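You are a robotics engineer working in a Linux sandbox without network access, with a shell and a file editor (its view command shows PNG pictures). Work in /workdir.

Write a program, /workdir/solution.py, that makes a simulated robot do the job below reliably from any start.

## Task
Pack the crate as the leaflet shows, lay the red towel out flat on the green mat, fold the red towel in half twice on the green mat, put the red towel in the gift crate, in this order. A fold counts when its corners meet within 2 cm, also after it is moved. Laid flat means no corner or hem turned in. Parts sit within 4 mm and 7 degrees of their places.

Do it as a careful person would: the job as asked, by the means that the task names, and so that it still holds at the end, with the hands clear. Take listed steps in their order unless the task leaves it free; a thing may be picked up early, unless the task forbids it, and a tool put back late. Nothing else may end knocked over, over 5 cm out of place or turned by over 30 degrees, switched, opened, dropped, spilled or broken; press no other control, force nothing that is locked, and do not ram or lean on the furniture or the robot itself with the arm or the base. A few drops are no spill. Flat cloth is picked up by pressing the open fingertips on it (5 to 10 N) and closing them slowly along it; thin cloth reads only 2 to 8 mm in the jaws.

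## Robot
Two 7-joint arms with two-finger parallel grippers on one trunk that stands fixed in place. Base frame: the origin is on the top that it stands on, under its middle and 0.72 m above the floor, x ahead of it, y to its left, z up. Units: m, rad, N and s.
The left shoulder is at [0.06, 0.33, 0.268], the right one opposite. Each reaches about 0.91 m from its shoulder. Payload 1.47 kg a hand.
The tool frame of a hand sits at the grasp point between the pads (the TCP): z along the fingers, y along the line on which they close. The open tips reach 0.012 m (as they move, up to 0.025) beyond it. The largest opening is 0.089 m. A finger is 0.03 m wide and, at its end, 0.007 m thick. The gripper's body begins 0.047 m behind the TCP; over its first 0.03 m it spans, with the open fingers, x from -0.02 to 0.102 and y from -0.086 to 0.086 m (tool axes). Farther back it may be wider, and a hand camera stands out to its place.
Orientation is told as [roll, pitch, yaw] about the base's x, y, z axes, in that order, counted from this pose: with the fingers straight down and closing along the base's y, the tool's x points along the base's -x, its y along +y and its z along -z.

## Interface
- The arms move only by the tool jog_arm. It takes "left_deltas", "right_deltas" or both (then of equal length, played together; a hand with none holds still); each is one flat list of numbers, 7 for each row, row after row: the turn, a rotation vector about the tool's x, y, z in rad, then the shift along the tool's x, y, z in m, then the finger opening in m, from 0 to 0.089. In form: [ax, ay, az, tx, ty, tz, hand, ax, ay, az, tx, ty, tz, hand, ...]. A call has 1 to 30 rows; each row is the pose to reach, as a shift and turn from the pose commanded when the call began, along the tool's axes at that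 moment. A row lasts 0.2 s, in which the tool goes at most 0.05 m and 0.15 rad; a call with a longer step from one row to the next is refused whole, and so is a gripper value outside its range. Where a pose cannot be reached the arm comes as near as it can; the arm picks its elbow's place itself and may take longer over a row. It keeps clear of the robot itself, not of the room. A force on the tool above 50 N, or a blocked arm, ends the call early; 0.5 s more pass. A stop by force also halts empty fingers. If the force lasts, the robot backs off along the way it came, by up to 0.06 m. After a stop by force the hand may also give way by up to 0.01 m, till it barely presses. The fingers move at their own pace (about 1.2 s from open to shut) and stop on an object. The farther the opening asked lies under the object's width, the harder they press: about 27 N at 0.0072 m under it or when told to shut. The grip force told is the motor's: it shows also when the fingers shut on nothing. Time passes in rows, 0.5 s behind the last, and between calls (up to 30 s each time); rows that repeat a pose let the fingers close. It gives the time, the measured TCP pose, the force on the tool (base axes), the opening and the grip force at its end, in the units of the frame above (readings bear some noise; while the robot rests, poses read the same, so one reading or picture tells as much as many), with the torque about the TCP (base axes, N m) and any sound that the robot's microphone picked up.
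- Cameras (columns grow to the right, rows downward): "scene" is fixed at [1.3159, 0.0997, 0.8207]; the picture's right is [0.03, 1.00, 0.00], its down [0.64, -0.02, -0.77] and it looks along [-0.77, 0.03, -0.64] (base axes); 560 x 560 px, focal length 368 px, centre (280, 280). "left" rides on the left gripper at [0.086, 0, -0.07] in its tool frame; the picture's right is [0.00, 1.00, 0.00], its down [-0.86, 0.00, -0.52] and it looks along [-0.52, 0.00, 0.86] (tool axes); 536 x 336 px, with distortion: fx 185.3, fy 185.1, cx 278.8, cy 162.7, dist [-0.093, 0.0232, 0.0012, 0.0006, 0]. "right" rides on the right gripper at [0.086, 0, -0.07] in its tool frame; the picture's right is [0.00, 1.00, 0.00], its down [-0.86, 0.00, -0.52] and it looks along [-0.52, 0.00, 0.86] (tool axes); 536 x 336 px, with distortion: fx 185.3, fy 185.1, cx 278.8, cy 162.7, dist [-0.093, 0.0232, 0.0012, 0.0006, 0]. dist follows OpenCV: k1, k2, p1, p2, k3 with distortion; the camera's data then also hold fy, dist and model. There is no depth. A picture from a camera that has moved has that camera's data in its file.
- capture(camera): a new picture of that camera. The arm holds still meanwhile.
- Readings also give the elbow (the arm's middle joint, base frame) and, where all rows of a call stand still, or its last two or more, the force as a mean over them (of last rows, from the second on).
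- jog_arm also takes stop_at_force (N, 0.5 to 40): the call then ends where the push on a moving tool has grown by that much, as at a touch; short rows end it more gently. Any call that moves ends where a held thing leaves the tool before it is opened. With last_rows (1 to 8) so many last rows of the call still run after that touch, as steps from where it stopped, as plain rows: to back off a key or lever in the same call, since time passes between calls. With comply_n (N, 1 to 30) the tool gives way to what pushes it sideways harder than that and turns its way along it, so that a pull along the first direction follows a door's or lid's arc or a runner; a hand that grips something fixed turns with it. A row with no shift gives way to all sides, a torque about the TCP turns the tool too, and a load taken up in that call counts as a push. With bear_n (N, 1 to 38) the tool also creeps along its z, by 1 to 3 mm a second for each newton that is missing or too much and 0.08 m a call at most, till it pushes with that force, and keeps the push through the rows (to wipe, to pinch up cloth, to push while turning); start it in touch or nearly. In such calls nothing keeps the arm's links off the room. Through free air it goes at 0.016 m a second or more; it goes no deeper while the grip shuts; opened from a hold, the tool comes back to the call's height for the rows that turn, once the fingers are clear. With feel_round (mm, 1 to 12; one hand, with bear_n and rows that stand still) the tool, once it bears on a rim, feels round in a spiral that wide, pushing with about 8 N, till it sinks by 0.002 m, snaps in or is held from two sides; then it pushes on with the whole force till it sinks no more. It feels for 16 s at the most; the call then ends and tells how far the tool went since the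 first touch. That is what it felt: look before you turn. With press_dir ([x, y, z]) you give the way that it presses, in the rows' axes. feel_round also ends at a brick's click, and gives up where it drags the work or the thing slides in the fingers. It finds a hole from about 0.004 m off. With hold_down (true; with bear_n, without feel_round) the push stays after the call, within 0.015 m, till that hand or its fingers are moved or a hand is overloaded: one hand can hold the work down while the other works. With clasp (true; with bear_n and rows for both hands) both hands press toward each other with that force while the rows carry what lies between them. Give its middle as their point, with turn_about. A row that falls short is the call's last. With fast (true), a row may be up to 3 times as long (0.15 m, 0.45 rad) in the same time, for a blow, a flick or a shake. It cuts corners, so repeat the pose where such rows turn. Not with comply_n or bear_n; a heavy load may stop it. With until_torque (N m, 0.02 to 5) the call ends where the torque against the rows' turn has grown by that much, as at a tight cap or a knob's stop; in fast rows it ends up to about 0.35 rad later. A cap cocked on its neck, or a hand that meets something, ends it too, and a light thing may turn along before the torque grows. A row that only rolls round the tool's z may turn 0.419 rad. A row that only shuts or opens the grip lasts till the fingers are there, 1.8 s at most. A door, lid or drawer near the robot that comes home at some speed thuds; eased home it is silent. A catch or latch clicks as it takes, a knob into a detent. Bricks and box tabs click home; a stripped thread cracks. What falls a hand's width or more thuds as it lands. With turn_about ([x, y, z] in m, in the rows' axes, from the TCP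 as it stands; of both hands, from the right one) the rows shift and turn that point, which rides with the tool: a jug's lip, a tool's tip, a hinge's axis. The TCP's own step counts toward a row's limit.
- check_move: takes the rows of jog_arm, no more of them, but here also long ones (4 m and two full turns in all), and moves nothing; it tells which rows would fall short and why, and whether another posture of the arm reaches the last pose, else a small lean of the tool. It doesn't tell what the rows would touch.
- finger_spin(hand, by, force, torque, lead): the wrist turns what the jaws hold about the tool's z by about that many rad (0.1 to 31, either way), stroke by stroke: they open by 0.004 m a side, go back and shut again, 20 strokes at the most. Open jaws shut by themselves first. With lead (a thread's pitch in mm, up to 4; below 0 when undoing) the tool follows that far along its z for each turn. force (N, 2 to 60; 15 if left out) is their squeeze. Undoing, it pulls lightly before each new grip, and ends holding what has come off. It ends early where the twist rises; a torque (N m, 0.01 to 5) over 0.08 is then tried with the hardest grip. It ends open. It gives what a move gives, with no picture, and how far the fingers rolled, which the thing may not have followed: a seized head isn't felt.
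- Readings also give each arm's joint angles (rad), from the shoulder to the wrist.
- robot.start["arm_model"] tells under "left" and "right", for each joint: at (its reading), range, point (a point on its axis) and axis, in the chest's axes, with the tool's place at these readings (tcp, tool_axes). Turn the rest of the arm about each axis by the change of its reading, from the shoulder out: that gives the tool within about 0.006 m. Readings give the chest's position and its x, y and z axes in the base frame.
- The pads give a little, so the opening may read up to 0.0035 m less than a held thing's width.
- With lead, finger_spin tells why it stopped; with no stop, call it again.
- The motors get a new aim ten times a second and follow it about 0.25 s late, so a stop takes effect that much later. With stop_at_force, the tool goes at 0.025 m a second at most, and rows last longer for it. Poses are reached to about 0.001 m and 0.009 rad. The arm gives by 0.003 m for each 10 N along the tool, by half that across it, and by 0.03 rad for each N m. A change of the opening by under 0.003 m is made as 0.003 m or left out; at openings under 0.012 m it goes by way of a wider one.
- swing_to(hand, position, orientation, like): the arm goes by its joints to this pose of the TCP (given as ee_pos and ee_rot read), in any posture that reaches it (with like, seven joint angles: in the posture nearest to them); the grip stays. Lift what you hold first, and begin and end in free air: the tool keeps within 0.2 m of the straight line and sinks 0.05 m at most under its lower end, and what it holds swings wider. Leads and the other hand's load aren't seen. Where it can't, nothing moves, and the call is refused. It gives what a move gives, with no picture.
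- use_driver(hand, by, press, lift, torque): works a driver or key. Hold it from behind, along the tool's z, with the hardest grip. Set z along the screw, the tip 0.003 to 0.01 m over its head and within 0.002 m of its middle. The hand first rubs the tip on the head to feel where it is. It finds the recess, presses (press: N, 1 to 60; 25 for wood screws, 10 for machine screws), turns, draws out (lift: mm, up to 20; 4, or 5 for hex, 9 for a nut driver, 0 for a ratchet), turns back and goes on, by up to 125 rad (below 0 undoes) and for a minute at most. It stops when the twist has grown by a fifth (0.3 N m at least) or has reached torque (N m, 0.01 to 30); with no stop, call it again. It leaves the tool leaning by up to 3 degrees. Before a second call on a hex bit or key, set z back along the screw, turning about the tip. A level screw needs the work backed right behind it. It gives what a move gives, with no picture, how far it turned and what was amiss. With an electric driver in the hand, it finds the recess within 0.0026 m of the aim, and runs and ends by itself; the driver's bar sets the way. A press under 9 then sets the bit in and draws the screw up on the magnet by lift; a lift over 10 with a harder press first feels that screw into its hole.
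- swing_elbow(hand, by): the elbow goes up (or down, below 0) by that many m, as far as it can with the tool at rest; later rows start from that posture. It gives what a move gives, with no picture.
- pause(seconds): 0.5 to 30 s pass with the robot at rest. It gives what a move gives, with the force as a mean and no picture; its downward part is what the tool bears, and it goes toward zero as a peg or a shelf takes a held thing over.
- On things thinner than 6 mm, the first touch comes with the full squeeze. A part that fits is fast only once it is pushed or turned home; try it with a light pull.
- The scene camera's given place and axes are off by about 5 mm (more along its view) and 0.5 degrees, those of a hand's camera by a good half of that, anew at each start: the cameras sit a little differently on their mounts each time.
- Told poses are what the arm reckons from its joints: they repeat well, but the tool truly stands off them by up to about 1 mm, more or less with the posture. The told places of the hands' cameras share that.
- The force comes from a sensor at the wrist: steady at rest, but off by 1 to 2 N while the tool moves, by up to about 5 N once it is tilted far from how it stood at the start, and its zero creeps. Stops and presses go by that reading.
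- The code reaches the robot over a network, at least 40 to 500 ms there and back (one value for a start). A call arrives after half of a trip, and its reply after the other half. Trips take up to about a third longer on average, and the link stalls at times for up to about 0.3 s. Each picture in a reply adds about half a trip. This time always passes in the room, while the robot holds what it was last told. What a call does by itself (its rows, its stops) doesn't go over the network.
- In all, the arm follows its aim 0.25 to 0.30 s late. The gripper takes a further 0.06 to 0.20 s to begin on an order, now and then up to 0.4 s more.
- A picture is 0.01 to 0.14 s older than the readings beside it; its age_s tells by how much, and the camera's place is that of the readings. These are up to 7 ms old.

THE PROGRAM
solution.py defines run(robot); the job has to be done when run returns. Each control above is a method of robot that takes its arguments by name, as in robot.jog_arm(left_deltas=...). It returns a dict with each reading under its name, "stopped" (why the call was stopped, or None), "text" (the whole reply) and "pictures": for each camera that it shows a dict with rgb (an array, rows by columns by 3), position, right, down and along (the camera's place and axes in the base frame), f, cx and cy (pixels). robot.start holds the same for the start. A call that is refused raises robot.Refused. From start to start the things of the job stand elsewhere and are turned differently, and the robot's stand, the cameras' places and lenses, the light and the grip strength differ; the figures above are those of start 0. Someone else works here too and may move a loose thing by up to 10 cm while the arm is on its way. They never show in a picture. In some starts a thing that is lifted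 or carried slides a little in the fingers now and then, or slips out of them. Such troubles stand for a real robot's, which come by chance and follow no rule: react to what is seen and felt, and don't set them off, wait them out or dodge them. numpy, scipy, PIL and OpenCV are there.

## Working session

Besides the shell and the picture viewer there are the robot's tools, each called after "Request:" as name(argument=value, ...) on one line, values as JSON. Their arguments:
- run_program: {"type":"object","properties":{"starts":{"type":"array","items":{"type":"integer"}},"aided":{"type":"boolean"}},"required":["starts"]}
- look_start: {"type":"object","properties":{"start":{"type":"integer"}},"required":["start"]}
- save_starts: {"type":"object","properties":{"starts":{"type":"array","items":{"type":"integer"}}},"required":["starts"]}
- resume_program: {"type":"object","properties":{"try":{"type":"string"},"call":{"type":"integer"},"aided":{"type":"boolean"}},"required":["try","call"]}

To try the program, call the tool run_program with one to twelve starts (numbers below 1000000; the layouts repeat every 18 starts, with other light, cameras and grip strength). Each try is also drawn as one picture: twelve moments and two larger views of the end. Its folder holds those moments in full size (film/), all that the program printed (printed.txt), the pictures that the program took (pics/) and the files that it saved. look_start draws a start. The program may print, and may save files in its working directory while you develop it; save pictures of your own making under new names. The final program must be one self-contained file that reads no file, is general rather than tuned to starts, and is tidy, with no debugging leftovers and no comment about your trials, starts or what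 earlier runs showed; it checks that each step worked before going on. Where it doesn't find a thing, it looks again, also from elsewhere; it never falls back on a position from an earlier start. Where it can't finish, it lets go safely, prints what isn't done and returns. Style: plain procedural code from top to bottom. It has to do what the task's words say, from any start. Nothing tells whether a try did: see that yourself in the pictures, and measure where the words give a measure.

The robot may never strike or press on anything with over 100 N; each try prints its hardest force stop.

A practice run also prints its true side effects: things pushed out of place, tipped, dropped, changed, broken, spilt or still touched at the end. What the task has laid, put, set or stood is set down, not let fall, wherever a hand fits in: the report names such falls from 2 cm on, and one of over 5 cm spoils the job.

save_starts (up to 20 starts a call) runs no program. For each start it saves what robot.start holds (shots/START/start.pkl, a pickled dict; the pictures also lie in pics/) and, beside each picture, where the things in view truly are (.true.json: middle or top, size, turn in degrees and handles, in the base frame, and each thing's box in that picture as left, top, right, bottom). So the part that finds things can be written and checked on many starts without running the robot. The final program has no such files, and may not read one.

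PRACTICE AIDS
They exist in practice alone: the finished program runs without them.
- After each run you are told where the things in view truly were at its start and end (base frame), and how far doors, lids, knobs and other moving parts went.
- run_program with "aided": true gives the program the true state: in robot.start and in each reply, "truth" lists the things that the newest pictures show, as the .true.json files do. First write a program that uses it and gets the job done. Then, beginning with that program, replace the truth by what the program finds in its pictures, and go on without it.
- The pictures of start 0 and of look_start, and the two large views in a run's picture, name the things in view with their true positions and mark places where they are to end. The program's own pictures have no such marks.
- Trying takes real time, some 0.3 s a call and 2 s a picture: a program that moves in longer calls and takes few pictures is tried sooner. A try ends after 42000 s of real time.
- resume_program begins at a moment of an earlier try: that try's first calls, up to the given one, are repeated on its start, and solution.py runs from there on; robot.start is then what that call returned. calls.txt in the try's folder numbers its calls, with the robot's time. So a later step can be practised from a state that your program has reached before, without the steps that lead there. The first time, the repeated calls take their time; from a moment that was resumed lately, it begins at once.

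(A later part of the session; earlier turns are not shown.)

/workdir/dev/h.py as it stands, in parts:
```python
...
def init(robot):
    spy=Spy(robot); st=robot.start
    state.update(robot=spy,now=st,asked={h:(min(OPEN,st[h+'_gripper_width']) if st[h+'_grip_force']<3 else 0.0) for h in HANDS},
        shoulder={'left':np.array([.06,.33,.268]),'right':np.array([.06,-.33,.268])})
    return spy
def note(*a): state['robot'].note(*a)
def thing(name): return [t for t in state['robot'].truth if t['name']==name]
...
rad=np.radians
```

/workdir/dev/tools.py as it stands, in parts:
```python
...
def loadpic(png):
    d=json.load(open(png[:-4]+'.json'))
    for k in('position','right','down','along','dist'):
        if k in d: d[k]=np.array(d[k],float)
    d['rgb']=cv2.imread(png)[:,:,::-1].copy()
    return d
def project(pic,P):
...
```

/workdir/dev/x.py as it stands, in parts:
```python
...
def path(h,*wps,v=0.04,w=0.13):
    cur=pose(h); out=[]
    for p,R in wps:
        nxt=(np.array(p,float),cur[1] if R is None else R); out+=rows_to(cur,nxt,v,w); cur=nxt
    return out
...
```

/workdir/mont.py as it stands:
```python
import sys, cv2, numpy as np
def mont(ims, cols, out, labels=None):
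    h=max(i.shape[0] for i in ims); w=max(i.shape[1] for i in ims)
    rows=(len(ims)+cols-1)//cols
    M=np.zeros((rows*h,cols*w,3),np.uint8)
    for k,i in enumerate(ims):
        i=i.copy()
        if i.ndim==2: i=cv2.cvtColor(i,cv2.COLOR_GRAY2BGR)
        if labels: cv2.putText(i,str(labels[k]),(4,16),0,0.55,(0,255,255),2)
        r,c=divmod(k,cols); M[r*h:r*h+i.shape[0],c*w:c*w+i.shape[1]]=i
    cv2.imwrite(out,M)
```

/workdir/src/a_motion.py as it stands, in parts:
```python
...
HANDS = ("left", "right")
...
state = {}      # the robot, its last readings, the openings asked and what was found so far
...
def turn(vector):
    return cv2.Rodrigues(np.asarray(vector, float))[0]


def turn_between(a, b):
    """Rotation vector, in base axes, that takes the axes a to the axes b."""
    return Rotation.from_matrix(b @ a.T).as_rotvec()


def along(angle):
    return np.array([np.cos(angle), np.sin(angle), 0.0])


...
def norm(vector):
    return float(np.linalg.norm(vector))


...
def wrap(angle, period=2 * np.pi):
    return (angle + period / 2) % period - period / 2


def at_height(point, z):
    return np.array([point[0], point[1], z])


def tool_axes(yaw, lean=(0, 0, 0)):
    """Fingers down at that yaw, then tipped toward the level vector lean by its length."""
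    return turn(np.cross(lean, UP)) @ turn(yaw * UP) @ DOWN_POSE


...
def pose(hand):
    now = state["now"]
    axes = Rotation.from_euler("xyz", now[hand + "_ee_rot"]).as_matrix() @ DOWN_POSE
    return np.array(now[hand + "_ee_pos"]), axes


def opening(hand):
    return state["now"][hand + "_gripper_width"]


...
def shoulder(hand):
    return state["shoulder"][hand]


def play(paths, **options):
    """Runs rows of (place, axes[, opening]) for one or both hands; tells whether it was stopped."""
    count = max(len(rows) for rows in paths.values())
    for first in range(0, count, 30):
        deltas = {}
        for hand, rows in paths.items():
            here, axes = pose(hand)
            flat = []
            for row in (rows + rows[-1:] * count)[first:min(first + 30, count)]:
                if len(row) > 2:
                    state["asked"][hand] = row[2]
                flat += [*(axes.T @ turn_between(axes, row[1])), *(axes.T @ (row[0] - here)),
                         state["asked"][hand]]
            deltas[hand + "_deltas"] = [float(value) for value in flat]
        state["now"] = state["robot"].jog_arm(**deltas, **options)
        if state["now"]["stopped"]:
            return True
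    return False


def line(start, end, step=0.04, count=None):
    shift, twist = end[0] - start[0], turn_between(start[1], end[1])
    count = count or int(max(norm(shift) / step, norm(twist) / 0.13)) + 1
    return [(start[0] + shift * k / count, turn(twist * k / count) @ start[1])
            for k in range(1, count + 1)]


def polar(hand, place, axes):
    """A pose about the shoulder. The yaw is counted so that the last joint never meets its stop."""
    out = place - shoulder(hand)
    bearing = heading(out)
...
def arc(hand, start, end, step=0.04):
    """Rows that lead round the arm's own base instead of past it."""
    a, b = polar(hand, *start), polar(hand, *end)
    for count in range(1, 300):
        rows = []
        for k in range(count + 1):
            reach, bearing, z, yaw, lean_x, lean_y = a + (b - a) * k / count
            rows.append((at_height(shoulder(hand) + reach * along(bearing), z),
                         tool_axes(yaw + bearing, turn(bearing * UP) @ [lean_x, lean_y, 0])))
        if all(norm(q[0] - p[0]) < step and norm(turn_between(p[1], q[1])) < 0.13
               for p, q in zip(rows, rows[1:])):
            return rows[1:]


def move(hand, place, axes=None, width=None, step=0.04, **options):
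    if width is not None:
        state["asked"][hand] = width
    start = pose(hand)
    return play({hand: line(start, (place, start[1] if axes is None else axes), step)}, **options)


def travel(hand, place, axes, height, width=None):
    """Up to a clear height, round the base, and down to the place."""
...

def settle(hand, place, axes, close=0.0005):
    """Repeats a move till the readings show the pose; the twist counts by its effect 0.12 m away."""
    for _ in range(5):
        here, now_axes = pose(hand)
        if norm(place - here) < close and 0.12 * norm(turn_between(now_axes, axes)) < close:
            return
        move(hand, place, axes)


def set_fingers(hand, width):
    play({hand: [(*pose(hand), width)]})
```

```bash
cd /workdir && cat runs/015_start0/t.txt
```

```text
[0. 0. 0. 0. 0. 0.] [ 2.  -1.  -1.4 -0.2 -0.2 -0.6] [-1353  -513  -456  2777  -290   855   794]
[0. 0. 0. 0. 0. 0.] [ 2.  -1.  -1.4 -0.2 -0.2 -0.6] [-1353  -511  -456  2777  -290   855   794]
[0. 0. 2. 0. 0. 0.] [ 2.  -1.  -3.4 -0.2 -0.2 -0.6] [-1353  -511  -456  2777  -290   855   794]
[0. 0. 4. 0. 0. 0.] [ 2.  -2.   3.6 -0.3 -0.1 -0.6] [-1351  -513  -457  2777  -291   855   785]
[0. 0. 6. 0. 0. 0.] [ 2.  -2.   1.6 -0.2 -0.2 -0.6] [-1351  -513  -457  2777  -291   855   787]
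[0. 0. 8. 0. 0. 0.] [ 2.  -2.  -0.4 -0.2 -0.2 -0.6] [-1351  -513  -457  2777  -291   855   787]
[ 0.  0. 10.  0.  0.  0.] [ 2.  -2.  -2.4 -0.2 -0.2 -0.6] [-1351  -513  -457  2777  -291   855   787]
[ 0.  0. 12.  0.  0.  0.] [ 2.  -2.  -4.4 -0.2 -0.2 -0.6] [-1351  -513  -457  2777  -291   855   787]
[ 0.  0. 10.  0.  0.  0.] [ 2.  -2.  -2.4 -0.2 -0.2 -0.6] [-1351  -513  -457  2777  -291   855   787]
[0. 0. 8. 0. 0. 0.] [ 2.  -2.  -0.4 -0.2 -0.2 -0.6] [-1351  -513  -457  2777  -291   855   787]
[0. 0. 6. 0. 0. 0.] [ 2.  -2.   1.6 -0.2 -0.2 -0.6] [-1351  -513  -457  2777  -291   855   787]
[0. 0. 4. 0. 0. 0.] [ 2.  -2.   3.6 -0.2 -0.2 -0.6] [-1351  -513  -457  2777  -291   855   787]
[0. 0. 2. 0. 0. 0.] [ 2.  -2.   5.6 -0.2 -0.2 -0.6] [-1351  -513  -457  2777  -291   855   787]
[0. 0. 0. 0. 0. 0.] [ 2.  -2.  -2.4 -0.2 -0.2 -0.6] [-1353  -511  -456  2777  -290   855   794]
[0.  0.  0.  0.  0.4 0. ] [ 2.  -2.  -2.4  0.6  0.3 -0.6] [-1351  -508  -457  2773  -288   853   794]
[0.  0.  0.  0.  0.8 0. ] [ 2.  -2.  -2.4  0.5 -0.2 -0.6] [-1351  -508  -457  2773  -288   853   794]
[0.  0.  0.  0.  1.2 0. ] [ 2.  -2.  -2.4 -0.4  0.2 -0.5] [-1349  -508  -454  2775  -288   853   796]
[0.  0.  0.  0.  1.6 0. ] [ 2.  -2.  -2.4 -0.4 -0.3 -0.5] [-1351  -508  -454  2773  -288   853   796]
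[0. 0. 0. 0. 2. 0.] [ 2.  -2.  -2.4  0.4  0.1 -0.4] [-1347  -503  -456  2772  -286   852   796]
[0.  0.  0.  0.  2.4 0. ] [ 2.  -2.  -2.4  0.4 -0.3 -0.5] [-1349  -504  -456  2772  -286   852   796]
[0. 0. 0. 0. 2. 0.] [ 2.  -2.  -2.4  0.4  0.1 -0.5] [-1349  -504  -456  2772  -286   852   796]
[0.  0.  0.  0.  1.6 0. ] [ 2.  -2.  -2.4  0.4  0.5 -0.5] [-1349  -504  -456  2772  -286   852   796]
[0.  0.  0.  0.  1.2 0. ] [-0.  -2.  -2.4 -0.2  0.  -0.4] [-1351  -508  -454  2775  -288   853   796]
[0.  0.  0.  0.  0.8 0. ] [ 2.  -2.  -2.4 -0.2  0.4 -0.3] [-1351  -508  -454  2773  -288   853   796]
[0.  0.  0.  0.  0.4 0. ] [-0.  -2.  -2.4  0.6  0.2 -0.4] [-1351  -508  -457  2773  -288   853   794]
[0. 0. 0. 0. 0. 0.] [-0.  -2.  -2.4 -0.4 -0.4 -0.5] [-1353  -511  -456  2777  -290   855   794]
[0. 0. 0. 0. 0. 2.] [ 2.  -2.  -2.4 -0.2 -0.4 -0.1] [-1353  -506  -459  2779  -290   846   794]
[0. 0. 0. 0. 0. 4.] [ 2.  -2.  -2.4 -0.3 -0.3 -0.1] [-1353  -501  -461  2782  -291   838   794]
[0. 0. 0. 0. 0. 6.] [ 2.  -2.  -2.4 -0.4 -0.2  0.1] [-1351  -496  -463  2786  -291   831   792]
[0. 0. 0. 0. 0. 8.] [-0.  -2.  -2.4  0.1 -0.1 -0.2] [-1351  -489  -464  2787  -291   820   792]
[ 0.  0.  0.  0.  0. 10.] [ 0.   0.  -2.4  0.3  0.1 -0.8] [-1351  -483  -466  2789  -291   813   792]
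[0. 0. 0. 0. 0. 8.] [-0.  -2.  -2.4  0.2 -0.1 -0.2] [-1351  -489  -464  2787  -291   820   792]
[0. 0. 0. 0. 0. 6.] [ 2.  -2.  -2.4 -0.1  0.  -0.2] [-1351  -494  -463  2786  -291   829   794]
[0. 0. 0. 0. 0. 4.] [-0.  -2.  -2.4  0.1  0.2 -0.2] [-1351  -499  -461  2782  -291   836   794]
[0. 0. 0. 0. 0. 4.] [ 2.  -2.  -2.4 -0.1  0.1  0. ] [-1351  -499  -461  2782  -291   836   794]
[  0.   0.   0.   0.   0. -16.] [ 0.   0.  -2.4 -0.4 -0.4 -0.6] [-1356  -553  -442  2752  -286   918   798]
[0. 0. 0. 0. 0. 4.] [ 2.  -2.  -2.4 -0.4 -0.4 -0.6] [-1351  -501  -463  2780  -291   841   792]
[  0.   0.   0.   0.   0. -16.] [ 0.   0.  -2.4  0.4  0.2 -1. ] [-1354  -550  -442  2749  -286   918   798]
[0. 0. 0. 0. 0. 4.] [ 2.  -4.  -2.4  0.  -0.6  0.3] [-1351  -499  -463  2782  -291   840   792]
[  0.   0.   0.   0.   0. -16.] [ 0.   0.  -2.4  0.6 -0.4 -1.2] [-1354  -552  -443  2749  -286   920   796]
[0. 0. 0. 0. 0. 4.] [ 2.  -4.  -2.4 -0.6 -0.5 -0.5] [-1349  -503  -463  2782  -291   841   796]
```

```bash
cd /workdir && grep stop_at runs/014_start0/log.txt | head -1 | cut -c330-; python - <<'EOF'
import json,cv2,numpy as np,glob
from dev.tools import *
np.set_printoptions(precision=2,suppress=True,linewidth=170)
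st={}
for s in range(18):
    if s==11: continue
    for c in('left','right'):
        f=f'shots/{s}/pics/000_{c}.png'; pic=loadpic(f); T=json.load(open(f[:-4]+'.true.json'))['things']
        hsv=cv2.cvtColor(pic['rgb'].astype(np.float32)/255,cv2.COLOR_RGB2HSV)
        def add(n,p):
            uv=project(pic,np.array(p))
            if np.isfinite(uv).all() and 3<uv[0]<532 and 3<uv[1]<(270 if 215<uv[0]<340 else 185): 
                x=hsv[int(uv[1]+.5),int(uv[0]+.5)]
                if x[2]>0.25: st.setdefault(n,[]).append(x)
        for t in T:
            if 'tin' in t['name']: add(t['name'],t['centre'][:2]+[t['foot_top_z'][1]])
            if 'long' in t['name'] or 'short' in t['name']: add(t['name'],t['centre'][:2]+[0.04])
            if 'mat' in t['name']: add('mat',np.array(t['top'])+[0.17,-0.03,0]); add('table',np.array(t['top'])+[0.32,-0.04,0])
for k,v in st.items():
    v=np.array(v); print(k,len(v))
    for j in range(3): print('   ',np.sort(v[:,j]).round(2 if j else 0)[::max(1,len(v)//16)])
EOF
```

```text
anged by as much as was asked; the commanded pose now lies on the row's line, as far along as the tool got"]
long divider 29
    [ 38.  43. 210. 210. 210. 212. 212. 213. 213. 213. 213. 213. 214. 214. 215. 215. 215. 215. 215. 216. 216. 216. 216. 216. 216. 216. 217. 218. 222.]
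    [0.2  0.28 0.3  0.31 0.32 0.33 0.33 0.33 0.33 0.34 0.34 0.35 0.35 0.37 0.37 0.37 0.37 0.38 0.38 0.38 0.38 0.39 0.4  0.4  0.4  0.41 0.41 0.42 0.44]
    [0.34 0.38 0.39 0.4  0.4  0.4  0.41 0.43 0.44 0.44 0.44 0.44 0.45 0.45 0.45 0.46 0.48 0.5  0.51 0.52 0.52 0.52 0.52 0.54 0.58 0.58 0.59 0.64 0.74]
short divider 59
    [34. 37. 39. 39. 39. 40. 41. 42. 43. 43. 44. 45. 45. 46. 47. 48. 49. 50. 51. 55.]
    [0.3  0.4  0.43 0.46 0.47 0.49 0.53 0.54 0.55 0.55 0.57 0.58 0.6  0.64 0.65 0.69 0.71 0.72 0.73 0.74]
    [0.29 0.38 0.42 0.44 0.45 0.47 0.49 0.52 0.53 0.54 0.56 0.56 0.57 0.63 0.66 0.7  0.82 0.85 0.91 1.  ]
greeting board 20
    [ 34.  36.  37.  37.  37.  38.  38.  44.  44.  44.  47.  51.  52.  54.  57.  60.  60.  81. 240. 264.]
    [0.02 0.03 0.06 0.08 0.09 0.09 0.09 0.09 0.11 0.12 0.13 0.17 0.17 0.2  0.22 0.23 0.24 0.24 0.25 0.26]
    [0.44 0.46 0.54 0.62 0.64 0.69 0.73 0.75 0.78 0.8  0.82 0.83 0.87 0.87 0.88 0.94 0.96 0.96 1.   1.  ]
mat 29
    [  6.   7.   8.   9.  23.  24.  73. 127. 128. 131. 134. 138. 139. 140. 142. 142. 142. 143. 144. 144. 146. 148. 149. 149. 150. 151. 152. 155. 158.]
    [0.17 0.27 0.27 0.28 0.29 0.29 0.3  0.3  0.3  0.3  0.31 0.31 0.32 0.33 0.33 0.33 0.33 0.33 0.34 0.34 0.34 0.35 0.35 0.37 0.42 0.42 0.69 0.71 0.72]
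    [0.34 0.39 0.45 0.46 0.48 0.48 0.49 0.5  0.52 0.53 0.53 0.53 0.53 0.53 0.55 0.56 0.58 0.59 0.59 0.6  0.6  0.61 0.62 0.64 0.67 0.71 0.81 0.85 0.93]
table 21
    [ 22.  32.  40.  41.  41.  43.  43.  43.  44.  45.  47.  51.  51.  54.  55.  56.  63. 268. 278. 285. 348.]
    [0.07 0.09 0.11 0.14 0.15 0.15 0.15 0.18 0.19 0.19 0.2  0.21 0.25 0.25 0.25 0.26 0.3  0.31 0.34 0.35 0.4 ]
    [0.52 0.56 0.61 0.69 0.76 0.76 0.8  0.82 0.82 0.82 0.82 0.82 0.85 0.88 0.89 0.89 0.93 0.93 1.   1.   1.  ]
tea tin 11
    [104. 124. 133. 138. 140. 141. 144. 147. 148. 148. 153.]
    [0.18 0.3  0.31 0.35 0.41 0.42 0.43 0.43 0.44 0.45 0.48]
    [0.4  0.41 0.49 0.52 0.58 0.6  0.6  0.6  0.61 0.63 0.71]
candle tin 8
    [337. 340. 347. 348. 348. 349. 351. 352.]
    [0.28 0.33 0.35 0.36 0.36 0.39 0.39 0.44]
    [0.62 0.84 0.89 0.94 0.95 0.96 1.   1.  ]
cocoa tin 11
    [ 37. 270. 273. 273. 276. 278. 280. 280. 283. 284. 291.]
    [0.24 0.3  0.31 0.33 0.34 0.35 0.35 0.36 0.37 0.38 0.4 ]
    [0.44 0.45 0.5  0.59 0.61 0.62 0.65 0.65 0.74 0.75 0.81]
```

```bash
cd /workdir && python - <<'EOF'
import pickle,numpy as np
s=pickle.load(open('shots/0/start.pkl','rb')); print(s['arm_model']['left']['range'], s['arm_model']['left']['point'][:2],s['arm_model']['left']['axis'][0])
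for k in range(18):
    if k==11: continue
    s=pickle.load(open(f'shots/{k}/start.pkl','rb')); print(k,[ (s[h+'_ee_pos'],s[h+'_ee_rot'][2],s[h+'_joint angles'][6]) for h in('left','right')])
EOF
python - <<'EOF'
import re
p='/workdir/src/a_motion.py'; s=open(p).read()
s=s.replace('''            here, axes = pose(hand)
            flat = []
            for row in (rows + rows[-1:] * count)[first:min(first + 30, count)]:
''','''            here, axes = aim(hand)
            flat = []
            for row in (rows + rows[-1:] * count)[first:min(first + 30, count)]:
''')
s=s.replace('''            deltas[hand + "_deltas"] = [float(value) for value in flat]
        state["now"] = state["robot"].jog_arm(**deltas, **options)
        if state["now"]["stopped"]:
            return True
    return False
''','''            deltas[hand + "_deltas"] = [float(value) for value in flat]
            state["aim"][hand] = row[:2]
        state["now"] = state["robot"].jog_arm(**deltas, **options)
        for hand in paths:
            follow_aim(hand, bool(state["now"]["stopped"] or "bear_n" in options))
        if state["now"]["stopped"]:
            return True
    return False


def follow_aim(hand, lost):
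    """Keeps track of the commanded pose, which the readings only show in coarse steps."""
    (place, axes), (true_place, true_axes) = aim(hand), pose(hand)
    shift, twist = true_place - place, turn_between(axes, true_axes)
    share = 1.0 if lost or norm(shift) > 0.003 or norm(twist) > 0.02 else 0.25
    state["aim"][hand] = place + share * shift, turn(share * twist) @ axes
''')
s=s.replace('''def opening(hand):''','''def aim(hand):
    return state["aim"].get(hand) or pose(hand)


def opening(hand):''')
s=s.replace('''    a, b = polar(hand, *start), polar(hand, *end)
''','''    a, b = polar(hand, *start), polar(hand, *end)
    wrist = state["now"][hand + "_joint angles"][6] + np.pi
    a[3] = wrist + wrap(a[3] - wrist)
''')
s=s.replace("    start = pose(hand)\n","    start = aim(hand)\n").replace("play({hand: [(*pose(hand), width)]})","play({hand: [(*aim(hand), width)]})")
i=s.index('def settle'); j=s.index('def set_fingers'); s=s[:i]+s[j:]
open(p,'w').write(s)
EOF
sed -i "s/state.update(robot=spy,now=st,/state.update(robot=spy,now=st,aim={},mount={h:np.zeros(6) for h in HANDS},/" dev/h.py
cat > solution.py <<'EOF'
import sys; sys.path.insert(0,'/workdir')
from dev.h import *
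def run(robot):
    r=init(robot)
    for h,bs in (('right',(20,-25)),('left',(-30,15,60,105))):
        for b in bs:
            b=rad(b); travel(h,at_height(shoulder(h)+0.42*along(b),0.34),tool_axes(b+np.pi,rad(35)*along(b)),0.34); r.capture(camera=h)
EOF
```

```text
[[-3.05433, 3.05433], [-2.02458, 2.05949], [-3.05433, 3.05433], [-0.05236, 3.15905], [-3.05433, 3.05433], [-1.65806, 3.10669], [-3.05433, 3.05433]] [[0.06, 0.33, 0.0], [0.06, 0.33, 0.0]] [0.0, 0.0, -1.0]
0 [([0.4165, 0.4871, 0.3047], 0.0, 2.559), ([0.4485, -0.4284, 0.3002], 0.004, 2.744)]
1 [([0.3615, 0.5292, 0.323], 0.0, 2.402), ([0.4629, 0.0149, 0.264], -0.001, -2.407)]
2 [([0.3517, 0.4875, 0.3511], -0.002, 2.457), ([0.3876, 0.0565, 0.3246], 0.0, -2.267)]
3 [([0.4465, 0.4602, 0.2482], 0.0, 2.695), ([0.4541, 0.0886, 0.2584], 0.0, -2.313)]
4 [([0.4093, 0.5191, 0.2514], 0.002, 2.52), ([0.4626, 0.0244, 0.3286], -0.002, -2.396)]
5 [([0.4202, 0.4837, 0.2471], 0.0, 2.705), ([0.4625, 0.0178, 0.3482], -0.002, -2.403)]
6 [([0.3335, 0.4692, 0.2758], 0.002, 2.477), ([0.4583, 0.0625, 0.2744], 0.0, -2.347)]
7 [([0.4079, 0.22, 0.2601], 0.0, -2.471), ([0.3514, -0.6047, 0.3308], 0.0, 2.405)]
8 [([0.3703, 0.5183, 0.3488], 0.0, 2.478), ([0.4623, 0.0238, 0.3124], -0.002, -2.396)]
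9 [([0.3059, 0.4396, 0.2893], -0.002, 2.396), ([0.3837, 0.0772, 0.3164], 0.0, -2.234)]
10 [([0.3916, 0.5073, 0.3514], 0.0, 2.452), ([0.4609, 0.0355, 0.2541], 0.0, -2.339)]
12 [([0.4003, 0.5004, 0.3174], -0.003, 2.525), ([0.3847, 0.0709, 0.3217], 0.002, -2.246)]
13 [([0.3734, 0.5519, 0.3024], 0.0, 2.416), ([0.4623, 0.0144, 0.2641], 0.002, -2.407)]
14 [([0.364, 0.5498, 0.3417], 0.002, 2.492), ([0.5606, -0.4578, 0.3227], 0.0, 2.677)]
15 [([0.3409, 0.5259, 0.3511], 0.0, 2.435), ([0.4631, 0.0056, 0.3131], -0.004, -2.424)]
16 [([0.3395, 0.4443, 0.3513], 0.0, 2.59), ([0.4481, -0.4291, 0.2983], 0.0, 2.777)]
17 [([0.4056, 0.4722, 0.2885], -0.005, 2.604), ([0.5164, 0.0239, 0.2498], 0.0, -2.41)]
```

Request:
run_program(starts=[1,3,7,9,14,29], aided=true)

```text
start 1: the program ran to its end; ended at 27 s after 12 calls; force stops 0; side effects: none; picture: runs/016_start1/film.png
truly, at the start (base frame, m): long divider middle [0.544, 0.057, 0.031], turned -135.0 degrees; short divider middle [0.47, 0.067, 0.031], turned -135.0 degrees; short divider middle [0.428, 0.11, 0.031], turned -135.0 degrees; greeting board middle [0.527, 0.166, 0.049], turned 135.0 degrees; tea tin middle [0.587, 0.246, 0.035], turned -74.0 degrees; candle tin middle [0.721, 0.116, 0.031], turned 111.0 degrees; cocoa tin middle [0.589, -0.099, 0.033], turned 148.0 degrees; red towel middle [0.315, 0.428, 0.024], its own corners [[0.346, 0.415, 0.004], [0.229, 0.489, 0.004], [0.356, 0.358, 0.047], [0.421, 0.341, 0.004]], 22% lying open; green mat top [0.29, 0.368, 0.003], turned 135.0 degrees; gift crate top [0.064, 0.686, 0.005], turned 135.0 degrees; gift crate leaflet middle [0.364, -0.171, 0.133], turned 135.0 degrees
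truly, at the end (base frame, m): long divider middle [0.544, 0.057, 0.031], turned -135.0 degrees; short divider middle [0.47, 0.067, 0.031], turned -135.0 degrees; short divider middle [0.428, 0.11, 0.031], turned -135.0 degrees; greeting board middle [0.527, 0.166, 0.049], turned 135.0 degrees; tea tin middle [0.587, 0.246, 0.035], turned -74.0 degrees; candle tin middle [0.721, 0.116, 0.031], turned 111.0 degrees; cocoa tin middle [0.589, -0.099, 0.033], turned 148.0 degrees; red towel middle [0.315, 0.428, 0.024], its own corners [[0.346, 0.415, 0.004], [0.229, 0.489, 0.004], [0.356, 0.358, 0.047], [0.421, 0.341, 0.004]], 22% lying open; green mat top [0.29, 0.368, 0.003], turned 135.0 degrees; gift crate top [0.064, 0.686, 0.005], turned 135.0 degrees; gift crate leaflet middle [0.369, -0.165, 0.133], turned 135.0 degrees; gift crate middle [0.032, 0.654, 0.021], turned 135.0 degrees

start 3: the program crashed; ended at 5 s after 2 calls; force stops 0; side effects: none; picture: runs/016_start3/film.png
truly, at the start (base frame, m): long divider middle [0.544, 0.057, 0.031], turned -135.0 degrees; short divider middle [0.47, 0.067, 0.031], turned -135.0 degrees; short divider middle [0.428, 0.11, 0.031], turned -135.0 degrees; greeting board middle [0.527, 0.166, 0.049], turned 135.0 degrees; tea tin middle [0.704, 0.18, 0.035], turned 71.0 degrees; candle tin middle [0.596, 0.281, 0.031], turned -21.0 degrees; cocoa tin middle [0.632, 0.0, 0.033], turned 160.0 degrees; red towel middle [0.345, 0.393, 0.025], its own corners [[0.368, 0.409, 0.005], [0.255, 0.412, 0.004], [0.386, 0.334, 0.051], [0.486, 0.324, 0.004]], 22% lying open; green mat top [0.29, 0.368, 0.003], turned 135.0 degrees; gift crate top [0.064, 0.686, 0.005], turned 135.0 degrees; gift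 crate leaflet middle [0.363, -0.118, 0.133], turned 138.0 degrees
truly, at the end (base frame, m): long divider middle [0.544, 0.057, 0.031], turned -135.0 degrees; short divider middle [0.47, 0.067, 0.031], turned -135.0 degrees; short divider middle [0.428, 0.11, 0.031], turned -135.0 degrees; greeting board middle [0.527, 0.166, 0.049], turned 135.0 degrees; tea tin middle [0.704, 0.18, 0.035], turned 71.0 degrees; candle tin middle [0.596, 0.281, 0.031], turned -21.0 degrees; cocoa tin middle [0.632, 0.0, 0.033], turned 160.0 degrees; red towel middle [0.345, 0.393, 0.025], its own corners [[0.368, 0.409, 0.005], [0.255, 0.412, 0.004], [0.386, 0.334, 0.051], [0.486, 0.324, 0.004]], 22% lying open; green mat top [0.29, 0.368, 0.003], turned 135.0 degrees; gift crate top [0.064, 0.686, 0.005], turned 135.0 degrees; gift crate leaflet middle [0.363, -0.118, 0.133], turned 138.0 degrees
Traceback (most recent call last):
  File "solution.py", line 7, in run
    b=rad(b); travel(h,at_height(shoulder(h)+0.42*along(b),0.34),tool_axes(b+np.pi,rad(35)*along(b)),0.34); r.capture(camera=h)
              ~~~~~~^^^^^^^^^^^^^^^^^^^^^^^^^^^^^^^^^^^^^^^^^^^^^^^^^^^^^^^^^^^^^^^^^^^^^^^^^^^^^^^^^^^^^^
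  File "src", line 171, in travel
  File "src", line 106, in play
  File "/workdir/dev/h.py", line 10, in call
    try: r=getattr(s.r,name)(**kw)
           ~~~~~~~~~~~~~~~~~^^^^^^
Refused: row 1 steps farther than a row can; nothing moved

start 7: the program ran to its end; ended at 23 s after 12 calls; force stops 0; side effects: gc leaflet is still touched; picture: runs/016_start7/film.png
truly, at the start (base frame, m): long divider middle [0.65, -0.345, 0.031], turned 180.0 degrees; short divider middle [0.58, -0.285, 0.031], turned -180.0 degrees; short divider middle [0.58, -0.225, 0.031], turned -180.0 degrees; greeting board middle [0.69, -0.255, 0.049], turned 90.0 degrees; tea tin middle [0.806, -0.333, 0.035], turned 111.0 degrees; candle tin middle [0.635, -0.418, 0.031], turned 14.0 degrees; cocoa tin middle [0.758, -0.226, 0.033], turned 87.0 degrees; red towel middle [0.648, 0.08, 0.027], its own corners [[0.683, 0.072, 0.004], [0.615, 0.154, 0.004], [0.63, 0.007, 0.049], [0.678, -0.069, 0.004]], 21% lying open; green mat top [0.665, 0.055, 0.003], turned 90.0 degrees; gift crate top [0.73, 0.44, 0.005], turned 90.0 degrees; square stamp middle [0.26, 0.47, 0.016], turned -78.0 degrees; gift crate leaflet middle [0.432, -0.325, 0.136], turned 89.0 degrees; gift crate middle [0.685, 0.44, 0.021], turned 90.0 degrees; oblong stamp middle [0.26, 0.55, 0.016], turned -20.0 degrees
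truly, at the end (base frame, m): long divider middle [0.653, -0.345, 0.031], turned -180.0 degrees; short divider middle [0.586, -0.285, 0.031], turned -180.0 degrees; short divider middle [0.591, -0.225, 0.031], turned -180.0 degrees; greeting board middle [0.69, -0.255, 0.049], turned 90.0 degrees; tea tin middle [0.806, -0.333, 0.035], turned 111.0 degrees; candle tin middle [0.635, -0.418, 0.031], turned 14.0 degrees; cocoa tin middle [0.758, -0.226, 0.033], turned 87.0 degrees; red towel middle [0.648, 0.08, 0.027], its own corners [[0.683, 0.072, 0.004], [0.615, 0.154, 0.004], [0.63, 0.007, 0.049], [0.678, -0.069, 0.004]], 21% lying open; gift crate top [0.73, 0.44, 0.005], turned 90.0 degrees; gift crate leaflet middle [0.438, -0.321, 0.136], turned 85.0 degrees; folded blue t-shirt middle [0.083, 0.553, 0.031], turned -89.0 degrees; folded blue t-shirt middle [0.094, 0.546, 0.01], turned -91.0 degrees

start 9: the program ran to its end; ended at 23 s after 13 calls; force stops 0; side effects: none; picture: runs/016_start9/film.png
truly, at the start (base frame, m): long divider middle [0.544, 0.056, 0.031], turned -135.0 degrees; short divider middle [0.47, 0.067, 0.031], turned -135.0 degrees; short divider middle [0.428, 0.11, 0.031], turned -135.0 degrees; greeting board middle [0.527, 0.166, 0.049], turned 135.0 degrees; tea tin middle [0.614, 0.022, 0.035], turned -127.0 degrees; candle tin middle [0.75, 0.1, 0.031], turned 111.0 degrees; cocoa tin middle [0.626, 0.264, 0.033], turned -144.0 degrees; red towel middle [0.357, 0.331, 0.022], its own corners [[0.366, 0.36, 0.01], [0.264, 0.35, 0.004], [0.426, 0.299, 0.045], [0.482, 0.302, 0.004]], 24% lying open; green mat top [0.29, 0.368, 0.003], turned 135.0 degrees; gift crate top [0.064, 0.686, 0.005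], turned 135.0 degrees; gift crate leaflet middle [0.344, -0.117, 0.133], turned 139.0 degrees; gift crate middle [0.032, 0.654, 0.021], turned 135.0 degrees
truly, at the end (base frame, m): long divider middle [0.544, 0.056, 0.031], turned -135.0 degrees; short divider middle [0.47, 0.067, 0.031], turned -135.0 degrees; short divider middle [0.428, 0.11, 0.031], turned -135.0 degrees; greeting board middle [0.527, 0.166, 0.049], turned 135.0 degrees; tea tin middle [0.614, 0.022, 0.035], turned -127.0 degrees; candle tin middle [0.75, 0.1, 0.031], turned 111.0 degrees; cocoa tin middle [0.626, 0.264, 0.033], turned -144.0 degrees; red towel middle [0.357, 0.331, 0.022], its own corners [[0.366, 0.36, 0.01], [0.264, 0.35, 0.004], [0.426, 0.299, 0.045], [0.482, 0.302, 0.004]], 24% lying open; green mat top [0.29, 0.368, 0.003], turned 135.0 degrees; gift crate top [0.064, 0.686, 0.005], turned 135.0 degrees; gift crate leaflet middle [0.344, -0.117, 0.133], turned 139.0 degrees; gift crate middle [0.032, 0.654, 0.021], turned 135.0 degrees

start 14: the program ran to its end; ended at 18 s after 12 calls; force stops 0; side effects: gc leaflet is still touched; picture: runs/016_start14/film.png
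truly, at the start (base frame, m): long divider middle [0.544, 0.056, 0.031], turned -135.0 degrees; short divider middle [0.47, 0.067, 0.031], turned -135.0 degrees; short divider middle [0.428, 0.11, 0.031], turned -135.0 degrees; greeting board middle [0.527, 0.166, 0.049], turned 135.0 degrees; tea tin middle [0.607, 0.26, 0.035], turned 34.0 degrees; candle tin middle [0.764, 0.031, 0.031], turned -167.0 degrees; cocoa tin middle [0.657, 0.188, 0.033], turned 3.0 degrees; red towel middle [0.329, 0.382, 0.025], its own corners [[0.359, 0.404, 0.008], [0.248, 0.409, 0.004], [0.371, 0.319, 0.042], [0.462, 0.299, 0.004]], 23% lying open; green mat top [0.29, 0.368, 0.003], turned 135.0 degrees; gift crate top [0.064, 0.686, 0.005], turned 135.0 degrees
truly, at the end (base frame, m): long divider middle [0.544, 0.056, 0.031], turned -135.0 degrees; short divider middle [0.47, 0.067, 0.031], turned -135.0 degrees; short divider middle [0.428, 0.11, 0.031], turned -135.0 degrees; greeting board middle [0.527, 0.166, 0.049], turned 135.0 degrees; tea tin middle [0.607, 0.26, 0.035], turned 34.0 degrees; candle tin middle [0.764, 0.031, 0.031], turned -167.0 degrees; cocoa tin middle [0.657, 0.188, 0.033], turned 3.0 degrees; red towel middle [0.329, 0.382, 0.025], its own corners [[0.359, 0.404, 0.008], [0.248, 0.409, 0.004], [0.371, 0.319, 0.042], [0.462, 0.299, 0.004]], 23% lying open; gift crate top [0.064, 0.686, 0.005], turned 135.0 degrees; gift crate middle [0.032, 0.654, 0.021], turned 135.0 degrees; gift crate leaflet middle [0.386, -0.117, 0.133], turned 135.0 degrees

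start 29: the program ran to its end; ended at 24 s after 13 calls; force stops 0; side effects: none; picture: runs/016_start29/film.png
truly, at the start (base frame, m): long divider middle [0.544, 0.057, 0.031], turned -135.0 degrees; short divider middle [0.47, 0.067, 0.031], turned -135.0 degrees; short divider middle [0.428, 0.11, 0.031], turned -135.0 degrees; greeting board middle [0.527, 0.166, 0.049], turned 135.0 degrees; tea tin middle [0.659, 0.031, 0.035], turned 150.0 degrees; candle tin middle [0.73, 0.131, 0.031], turned -124.0 degrees; cocoa tin middle [0.61, 0.228, 0.033], turned -100.0 degrees; red towel middle [0.32, 0.317, 0.025], its own corners [[0.353, 0.324, 0.004], [0.224, 0.372, 0.004], [0.358, 0.242, 0.044], [0.442, 0.239, 0.004]], 21% lying open; green mat top [0.29, 0.368, 0.003], turned 135.0 degrees; gift crate top [0.064, 0.686, 0.005], turned 135.0 degrees; gift crate leaflet middle [0.384, -0.144, 0.133], turned 136.0 degrees
truly, at the end (base frame, m): long divider middle [0.544, 0.057, 0.031], turned -135.0 degrees; short divider middle [0.47, 0.067, 0.031], turned -135.0 degrees; short divider middle [0.428, 0.11, 0.031], turned -135.0 degrees; greeting board middle [0.527, 0.166, 0.049], turned 135.0 degrees; tea tin middle [0.659, 0.031, 0.035], turned 150.0 degrees; candle tin middle [0.73, 0.131, 0.031], turned -124.0 degrees; cocoa tin middle [0.61, 0.228, 0.033], turned -100.0 degrees; red towel middle [0.32, 0.317, 0.025], its own corners [[0.353, 0.324, 0.004], [0.224, 0.372, 0.004], [0.358, 0.242, 0.044], [0.442, 0.239, 0.004]], 21% lying open; gift crate top [0.064, 0.686, 0.005], turned 135.0 degrees; gift crate leaflet middle [0.384, -0.144, 0.133], turned 136.0 degrees; gift crate middle [0.032, 0.654, 0.021],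 turned 135.0 degrees
```

```bash
cd /workdir && for s in 3 1 7 14; do echo == $s; grep -v capture runs/016_start$s/log.txt | sed 's/F=.*q=/q=/' | cut -c1-420 | head -4; done
```

```text
== 3
1 jog_a t=5.1 (4) r n=30 p=[0.4739, -0.0262, 0.3393] r=[-0.164, -0.176, 1.383] q=[-0.3, 1.5, 2.33, 1.76, -1.54, 2.15, -3.06]  ['right hand out of reach, approached as far as the arm can: row 15 (row 15: joint 7 at its end (1 is at the shoulder); short by 0.01 m and 0.14 rad)']
2 jog_arm REFUSED row 1 steps farther than a row can; nothing moved
== 1
1 jog_a t=4.9 (4) r n=30 p=[0.471, -0.0679, 0.3397] r=[-0.166, -0.169, 1.366] q=[-0.37, 1.56, 2.4, 1.84, -1.52, 2.21, -3.06]  ['right hand out of reach, approached as far as the arm can: row 14 (row 14: joint 7 at its end (1 is at the shoulder); short by 0.008 m and 0.14 rad)']
3 jog_a t=7.1 (1) r n=13 p=[0.4708, -0.0676, 0.3397] r=[-0.168, -0.166, 1.365] q=[-0.37, 1.56, 2.4, 1.84, -1.52, 2.21, -3.06]  ['right hand out of reach, approached as far as the arm can: row 1 (row 1: joint 7 at its end (1 is at the shoulder); short by 0.038 m and 0.105 rad)']
5 jog_a t=15.0 (5) l n=30 p=[0.4234, 0.1197, 0.34] r=[-0.004, 0.614, 2.618] q=[0.22, -0.67, 0.27, 2.53, 0.3, 0.66, -0.22]  
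7 jog_a t=18.7 (2) l n=9 p=[0.466, 0.4388, 0.3398] r=[-0.002, 0.612, -2.883] q=[-0.34, -0.64, 0.07, 2.54, 0.08, 0.64, -0.06]  
== 7
1 jog_a t=3.2 (3) r n=25 p=[0.4551, -0.4388, 0.3384] r=[0.22, -0.153, -1.258] q=[-2.66, -1.81, 0.43, 2.08, 1.57, 2.57, 3.06]  ['right hand out of reach, approached as far as the arm can: row 12 (row 12: joint 7 at its end (1 is at the shoulder); short by 0.007 m and 0.052 rad)']
3 jog_a t=4.8 (1) r n=19 p=[0.4546, -0.4377, 0.3398] r=[0.223, -0.15, -1.251] q=[-2.66, -1.8, 0.43, 2.08, 1.57, 2.58, 3.06]  ['right hand out of reach, approached as far as the arm can: row 1 (row 1: joint 7 at its end (1 is at the shoulder); short by 0.004 m and 0.122 rad)']
5 jog_a t=11.2 (6) l n=23 p=[0.4234, 0.1203, 0.3398] r=[-0.001, 0.613, 2.618] q=[0.63, -0.65, -0.09, 2.54, -0.11, 0.64, 0.08]  
7 jog_a t=15.1 (3) l n=9 p=[0.4661, 0.4385, 0.3397] r=[-0.002, 0.611, -2.881] q=[0.08, -0.67, -0.29, 2.53, -0.34, 0.67, 0.26]  
== 14
1 jog_a t=2.5 (2) r n=24 p=[0.5464, -0.3607, 0.3487] r=[0.138, -0.161, -0.855] q=[0.91, 1.48, -2.35, 1.79, 1.44, 2.16, 3.07]  ['right hand out of reach, approached as far as the arm can: row 9 (row 9: joint 7 at its end (1 is at the shoulder); short by 0.013 m and 0.122 rad)', 'the right upper arm leant on something, up to 19 N', 'stops so far: 1', 'stopped in row 10 (right hand): the arm was blocked (upper arm on so
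3 jog_a t=3.5 (1) r n=22 p=[0.5459, -0.3609, 0.3485] r=[0.138, -0.159, -0.857] q=[0.91, 1.48, -2.35, 1.79, 1.44, 2.16, 3.07]  ['right hand out of reach, approached as far as the arm can: row 1 (row 1: joint 7 at its end (1 is at the shoulder); short by 0.009 m and 0.122 rad)', 'the right upper arm leant on something, up to 10 N', 'stops so far: 1']
5 jog_a t=10.1 (6) l n=29 p=[0.4235, 0.12, 0.3399] r=[-0.004, 0.607, 2.62] q=[0.45, -0.64, 0.07, 2.53, 0.07, 0.64, -0.05]  ['the right upper arm leant on something, up to 11 N', 'stops so far: 1']
7 jog_a t=12.6 (2) l n=9 p=[0.4656, 0.4387, 0.34] r=[0.007, 0.611, -2.88] q=[-0.1, -0.65, -0.14, 2.53, -0.15, 0.64, 0.11]  ['the right upper arm leant on something, up to 19 N', 'stops so far: 1']
```

View /workdir/runs/016_start14/film.png

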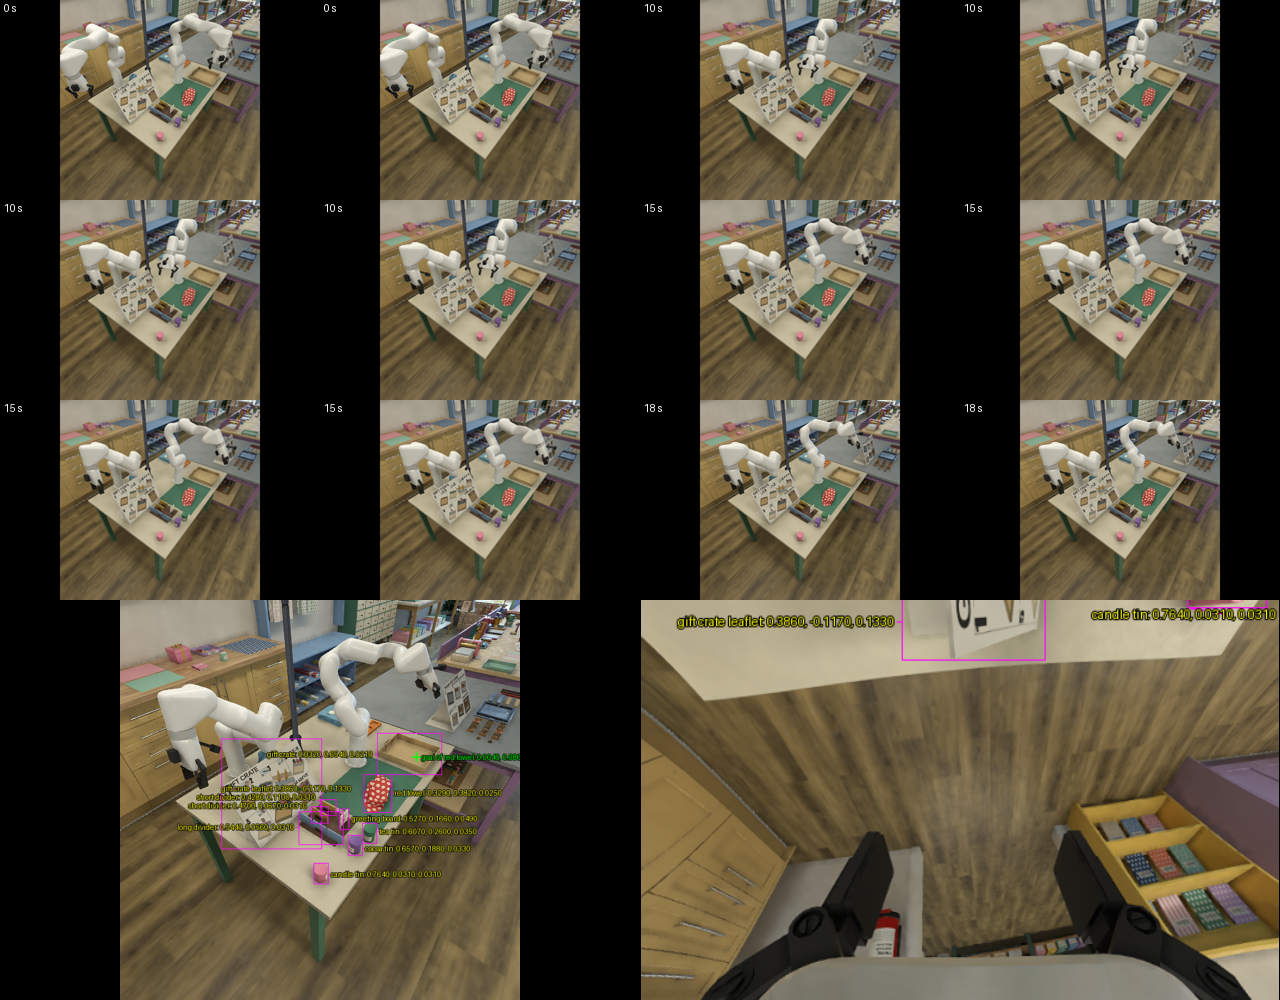

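```bash
cd /workdir && python - <<'EOF'
import pickle,numpy as np
s=pickle.load(open('shots/0/start.pkl','rb'))
for h in('left','right'):
    m=s['arm_model'][h]; print(h,np.dot(m['axis'][6],m['tool_axes'][2]))
p='/workdir/src/a_motion.py'; s=open(p).read()
s=s.replace('''    wrist = state["now"][hand + "_joint angles"][6] + np.pi
''','''    wrist = np.pi - state["wrist sense"][hand] * state["now"][hand + "_joint angles"][6]
''')
s=s.replace('''        if state["now"]["stopped"]:
            return True
    return False
''','''        if state["now"]["stopped"] or "out of reach" in state["now"]["text"]:
            return True
    return False
''')
open(p,'w').write(s)
p='/workdir/dev/h.py'; s=open(p).read()
s=s.replace("    return spy\n","""    mod=pickle.load(open('/workdir/shots/0/start.pkl','rb'))['arm_model']
    state['wrist sense']={h:np.sign(np.dot(mod[h]['axis'][6],mod[h]['tool_axes'][2])) for h in HANDS}
    return spy
""")
open(p,'w').write(s)
EOF
```

```text
left -1.0000009
right 1.00000065
```

Request:
run_program(starts=[3,7,14], aided=true)

```text
start 3: the program ran to its end; ended at 24 s after 13 calls; force stops 0; side effects: none; picture: runs/017_start3/film.png
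truly, at the start (base frame, m): long divider middle [0.544, 0.057, 0.031], turned -135.0 degrees; short divider middle [0.47, 0.067, 0.031], turned -135.0 degrees; short divider middle [0.428, 0.11, 0.031], turned -135.0 degrees; greeting board middle [0.527, 0.166, 0.049], turned 135.0 degrees; tea tin middle [0.704, 0.18, 0.035], turned 71.0 degrees; candle tin middle [0.596, 0.281, 0.031], turned -21.0 degrees; cocoa tin middle [0.632, 0.0, 0.033], turned 160.0 degrees; red towel middle [0.345, 0.393, 0.025], its own corners [[0.368, 0.409, 0.005], [0.255, 0.412, 0.004], [0.386, 0.334, 0.051], [0.486, 0.324, 0.004]], 22% lying open; green mat top [0.29, 0.368, 0.003], turned 135.0 degrees; gift crate top [0.064, 0.686, 0.005], turned 135.0 degrees; gift crate leaflet middle [0.363, -0.118, 0.133], turned 138.0 degrees
truly, at the end (base frame, m): long divider middle [0.544, 0.057, 0.031], turned -135.0 degrees; short divider middle [0.47, 0.067, 0.031], turned -135.0 degrees; short divider middle [0.428, 0.11, 0.031], turned -135.0 degrees; greeting board middle [0.527, 0.166, 0.049], turned 135.0 degrees; tea tin middle [0.704, 0.18, 0.035], turned 71.0 degrees; candle tin middle [0.596, 0.281, 0.031], turned -21.0 degrees; cocoa tin middle [0.632, 0.0, 0.033], turned 160.0 degrees; red towel middle [0.345, 0.393, 0.025], its own corners [[0.368, 0.409, 0.005], [0.255, 0.412, 0.004], [0.386, 0.334, 0.051], [0.486, 0.324, 0.004]], 22% lying open; green mat top [0.29, 0.368, 0.003], turned 135.0 degrees; gift crate top [0.064, 0.686, 0.005], turned 135.0 degrees; gift crate middle [0.032, 0.654, 0.021], turned 135.0 degrees

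start 7: the program ran to its end; ended at 27 s after 12 calls; force stops 0; side effects: none; picture: runs/017_start7/film.png
truly, at the start (base frame, m): long divider middle [0.65, -0.345, 0.031], turned 180.0 degrees; short divider middle [0.58, -0.285, 0.031], turned -180.0 degrees; short divider middle [0.58, -0.225, 0.031], turned -180.0 degrees; greeting board middle [0.69, -0.255, 0.049], turned 90.0 degrees; tea tin middle [0.806, -0.333, 0.035], turned 111.0 degrees; candle tin middle [0.635, -0.418, 0.031], turned 14.0 degrees; cocoa tin middle [0.758, -0.226, 0.033], turned 87.0 degrees; red towel middle [0.648, 0.08, 0.027], its own corners [[0.683, 0.072, 0.004], [0.615, 0.154, 0.004], [0.63, 0.007, 0.049], [0.678, -0.069, 0.004]], 21% lying open; green mat top [0.665, 0.055, 0.003], turned 90.0 degrees; gift crate top [0.73, 0.44, 0.005], turned 90.0 degrees; square stamp middle [0.26, 0.47, 0.016], turned -78.0 degrees; gift crate leaflet middle [0.432, -0.325, 0.136], turned 89.0 degrees; gift crate middle [0.685, 0.44, 0.021], turned 90.0 degrees; oblong stamp middle [0.26, 0.55, 0.016], turned -20.0 degrees
truly, at the end (base frame, m): long divider middle [0.65, -0.345, 0.031], turned 180.0 degrees; short divider middle [0.58, -0.285, 0.031], turned -180.0 degrees; short divider middle [0.58, -0.225, 0.031], turned -180.0 degrees; greeting board middle [0.69, -0.255, 0.049], turned 90.0 degrees; tea tin middle [0.806, -0.333, 0.035], turned 111.0 degrees; candle tin middle [0.635, -0.418, 0.031], turned 14.0 degrees; cocoa tin middle [0.758, -0.226, 0.033], turned 87.0 degrees; red towel middle [0.648, 0.08, 0.027], its own corners [[0.683, 0.072, 0.004], [0.615, 0.154, 0.004], [0.63, 0.007, 0.049], [0.678, -0.069, 0.004]], 21% lying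 open; green mat top [0.665, 0.055, 0.003], turned 90.0 degrees; gift crate top [0.73, 0.44, 0.005], turned 90.0 degrees; gift crate leaflet middle [0.432, -0.325, 0.136], turned 89.0 degrees; folded blue t-shirt middle [0.083, 0.553, 0.031], turned -89.0 degrees; folded blue t-shirt middle [0.094, 0.546, 0.01], turned -91.0 degrees

start 14: the program ran to its end; ended at 25 s after 12 calls; force stops 0; side effects: none; picture: runs/017_start14/film.png
truly, at the start (base frame, m): long divider middle [0.544, 0.056, 0.031], turned -135.0 degrees; short divider middle [0.47, 0.067, 0.031], turned -135.0 degrees; short divider middle [0.428, 0.11, 0.031], turned -135.0 degrees; greeting board middle [0.527, 0.166, 0.049], turned 135.0 degrees; tea tin middle [0.607, 0.26, 0.035], turned 34.0 degrees; candle tin middle [0.764, 0.031, 0.031], turned -167.0 degrees; cocoa tin middle [0.657, 0.188, 0.033], turned 3.0 degrees; red towel middle [0.329, 0.382, 0.025], its own corners [[0.359, 0.404, 0.008], [0.248, 0.409, 0.004], [0.371, 0.319, 0.042], [0.462, 0.299, 0.004]], 23% lying open; green mat top [0.29, 0.368, 0.003], turned 135.0 degrees; gift crate top [0.064, 0.686, 0.005], turned 135.0 degrees
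truly, at the end (base frame, m): long divider middle [0.544, 0.056, 0.031], turned -135.0 degrees; short divider middle [0.47, 0.067, 0.031], turned -135.0 degrees; short divider middle [0.428, 0.11, 0.031], turned -135.0 degrees; greeting board middle [0.527, 0.166, 0.049], turned 135.0 degrees; tea tin middle [0.607, 0.26, 0.035], turned 34.0 degrees; candle tin middle [0.764, 0.031, 0.031], turned -167.0 degrees; cocoa tin middle [0.657, 0.188, 0.033], turned 3.0 degrees; red towel middle [0.329, 0.382, 0.025], its own corners [[0.359, 0.404, 0.008], [0.248, 0.409, 0.004], [0.371, 0.319, 0.042], [0.462, 0.299, 0.004]], 23% lying open; gift crate top [0.064, 0.686, 0.005], turned 135.0 degrees; gift crate middle [0.032, 0.654, 0.021], turned 135.0 degrees
```

```bash
cd /workdir && for s in 3 7 14; do echo == $s; grep -v capture runs/017_start$s/log.txt | sed 's/p=.*q=/q=/' | cut -c1-200 | head -3; done; python - <<'EOF'
import cv2,glob
from mont import mont
ims=[]
for s in (3,7,14):
    f=sorted(glob.glob(f'runs/017_start{s}/pics/*.png'))[3:]
    ims+=[cv2.resize(cv2.imread(x),None,fx=.75,fy=.75,interpolation=cv2.INTER_AREA) for x in f]
mont(ims,3,'viz/a.png')
EOF
```

```text
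== 3
1 jog_a t=5.6 (5) r n=25 q=[0.32, -0.64, 0.02, 2.54, 0.03, 0.63, -0.03]  
3 jog_a t=8.3 (2) r n=9 q=[-0.24, -0.65, -0.17, 2.53, -0.2, 0.65, 0.15]  
5 jog_a t=15.0 (5) l n=30 q=[0.15, -0.64, 0.27, 2.49, 0.28, 0.72, -0.02]  
== 7
1 jog_a t=6.5 (5) r n=29 q=[0.36, -0.64, -0.01, 2.54, -0.02, 0.64, 0.02]  
3 jog_a t=9.8 (2) r n=9 q=[-0.17, -0.66, -0.24, 2.53, -0.26, 0.66, 0.19]  
5 jog_a t=15.9 (4) l n=23 q=[0.63, -0.65, -0.09, 2.54, -0.1, 0.64, 0.08]  
== 14
1 jog_a t=6.4 (5) r n=29 q=[1.35, -0.94, -0.74, 2.46, -0.96, 0.99, 0.7]  
3 jog_a t=9.7 (3) r n=9 q=[0.8, -1.13, -0.81, 2.44, -1.14, 1.2, 0.81]  
5 jog_a t=16.3 (5) l n=29 q=[0.45, -0.64, 0.07, 2.53, 0.07, 0.64, -0.06]  
```

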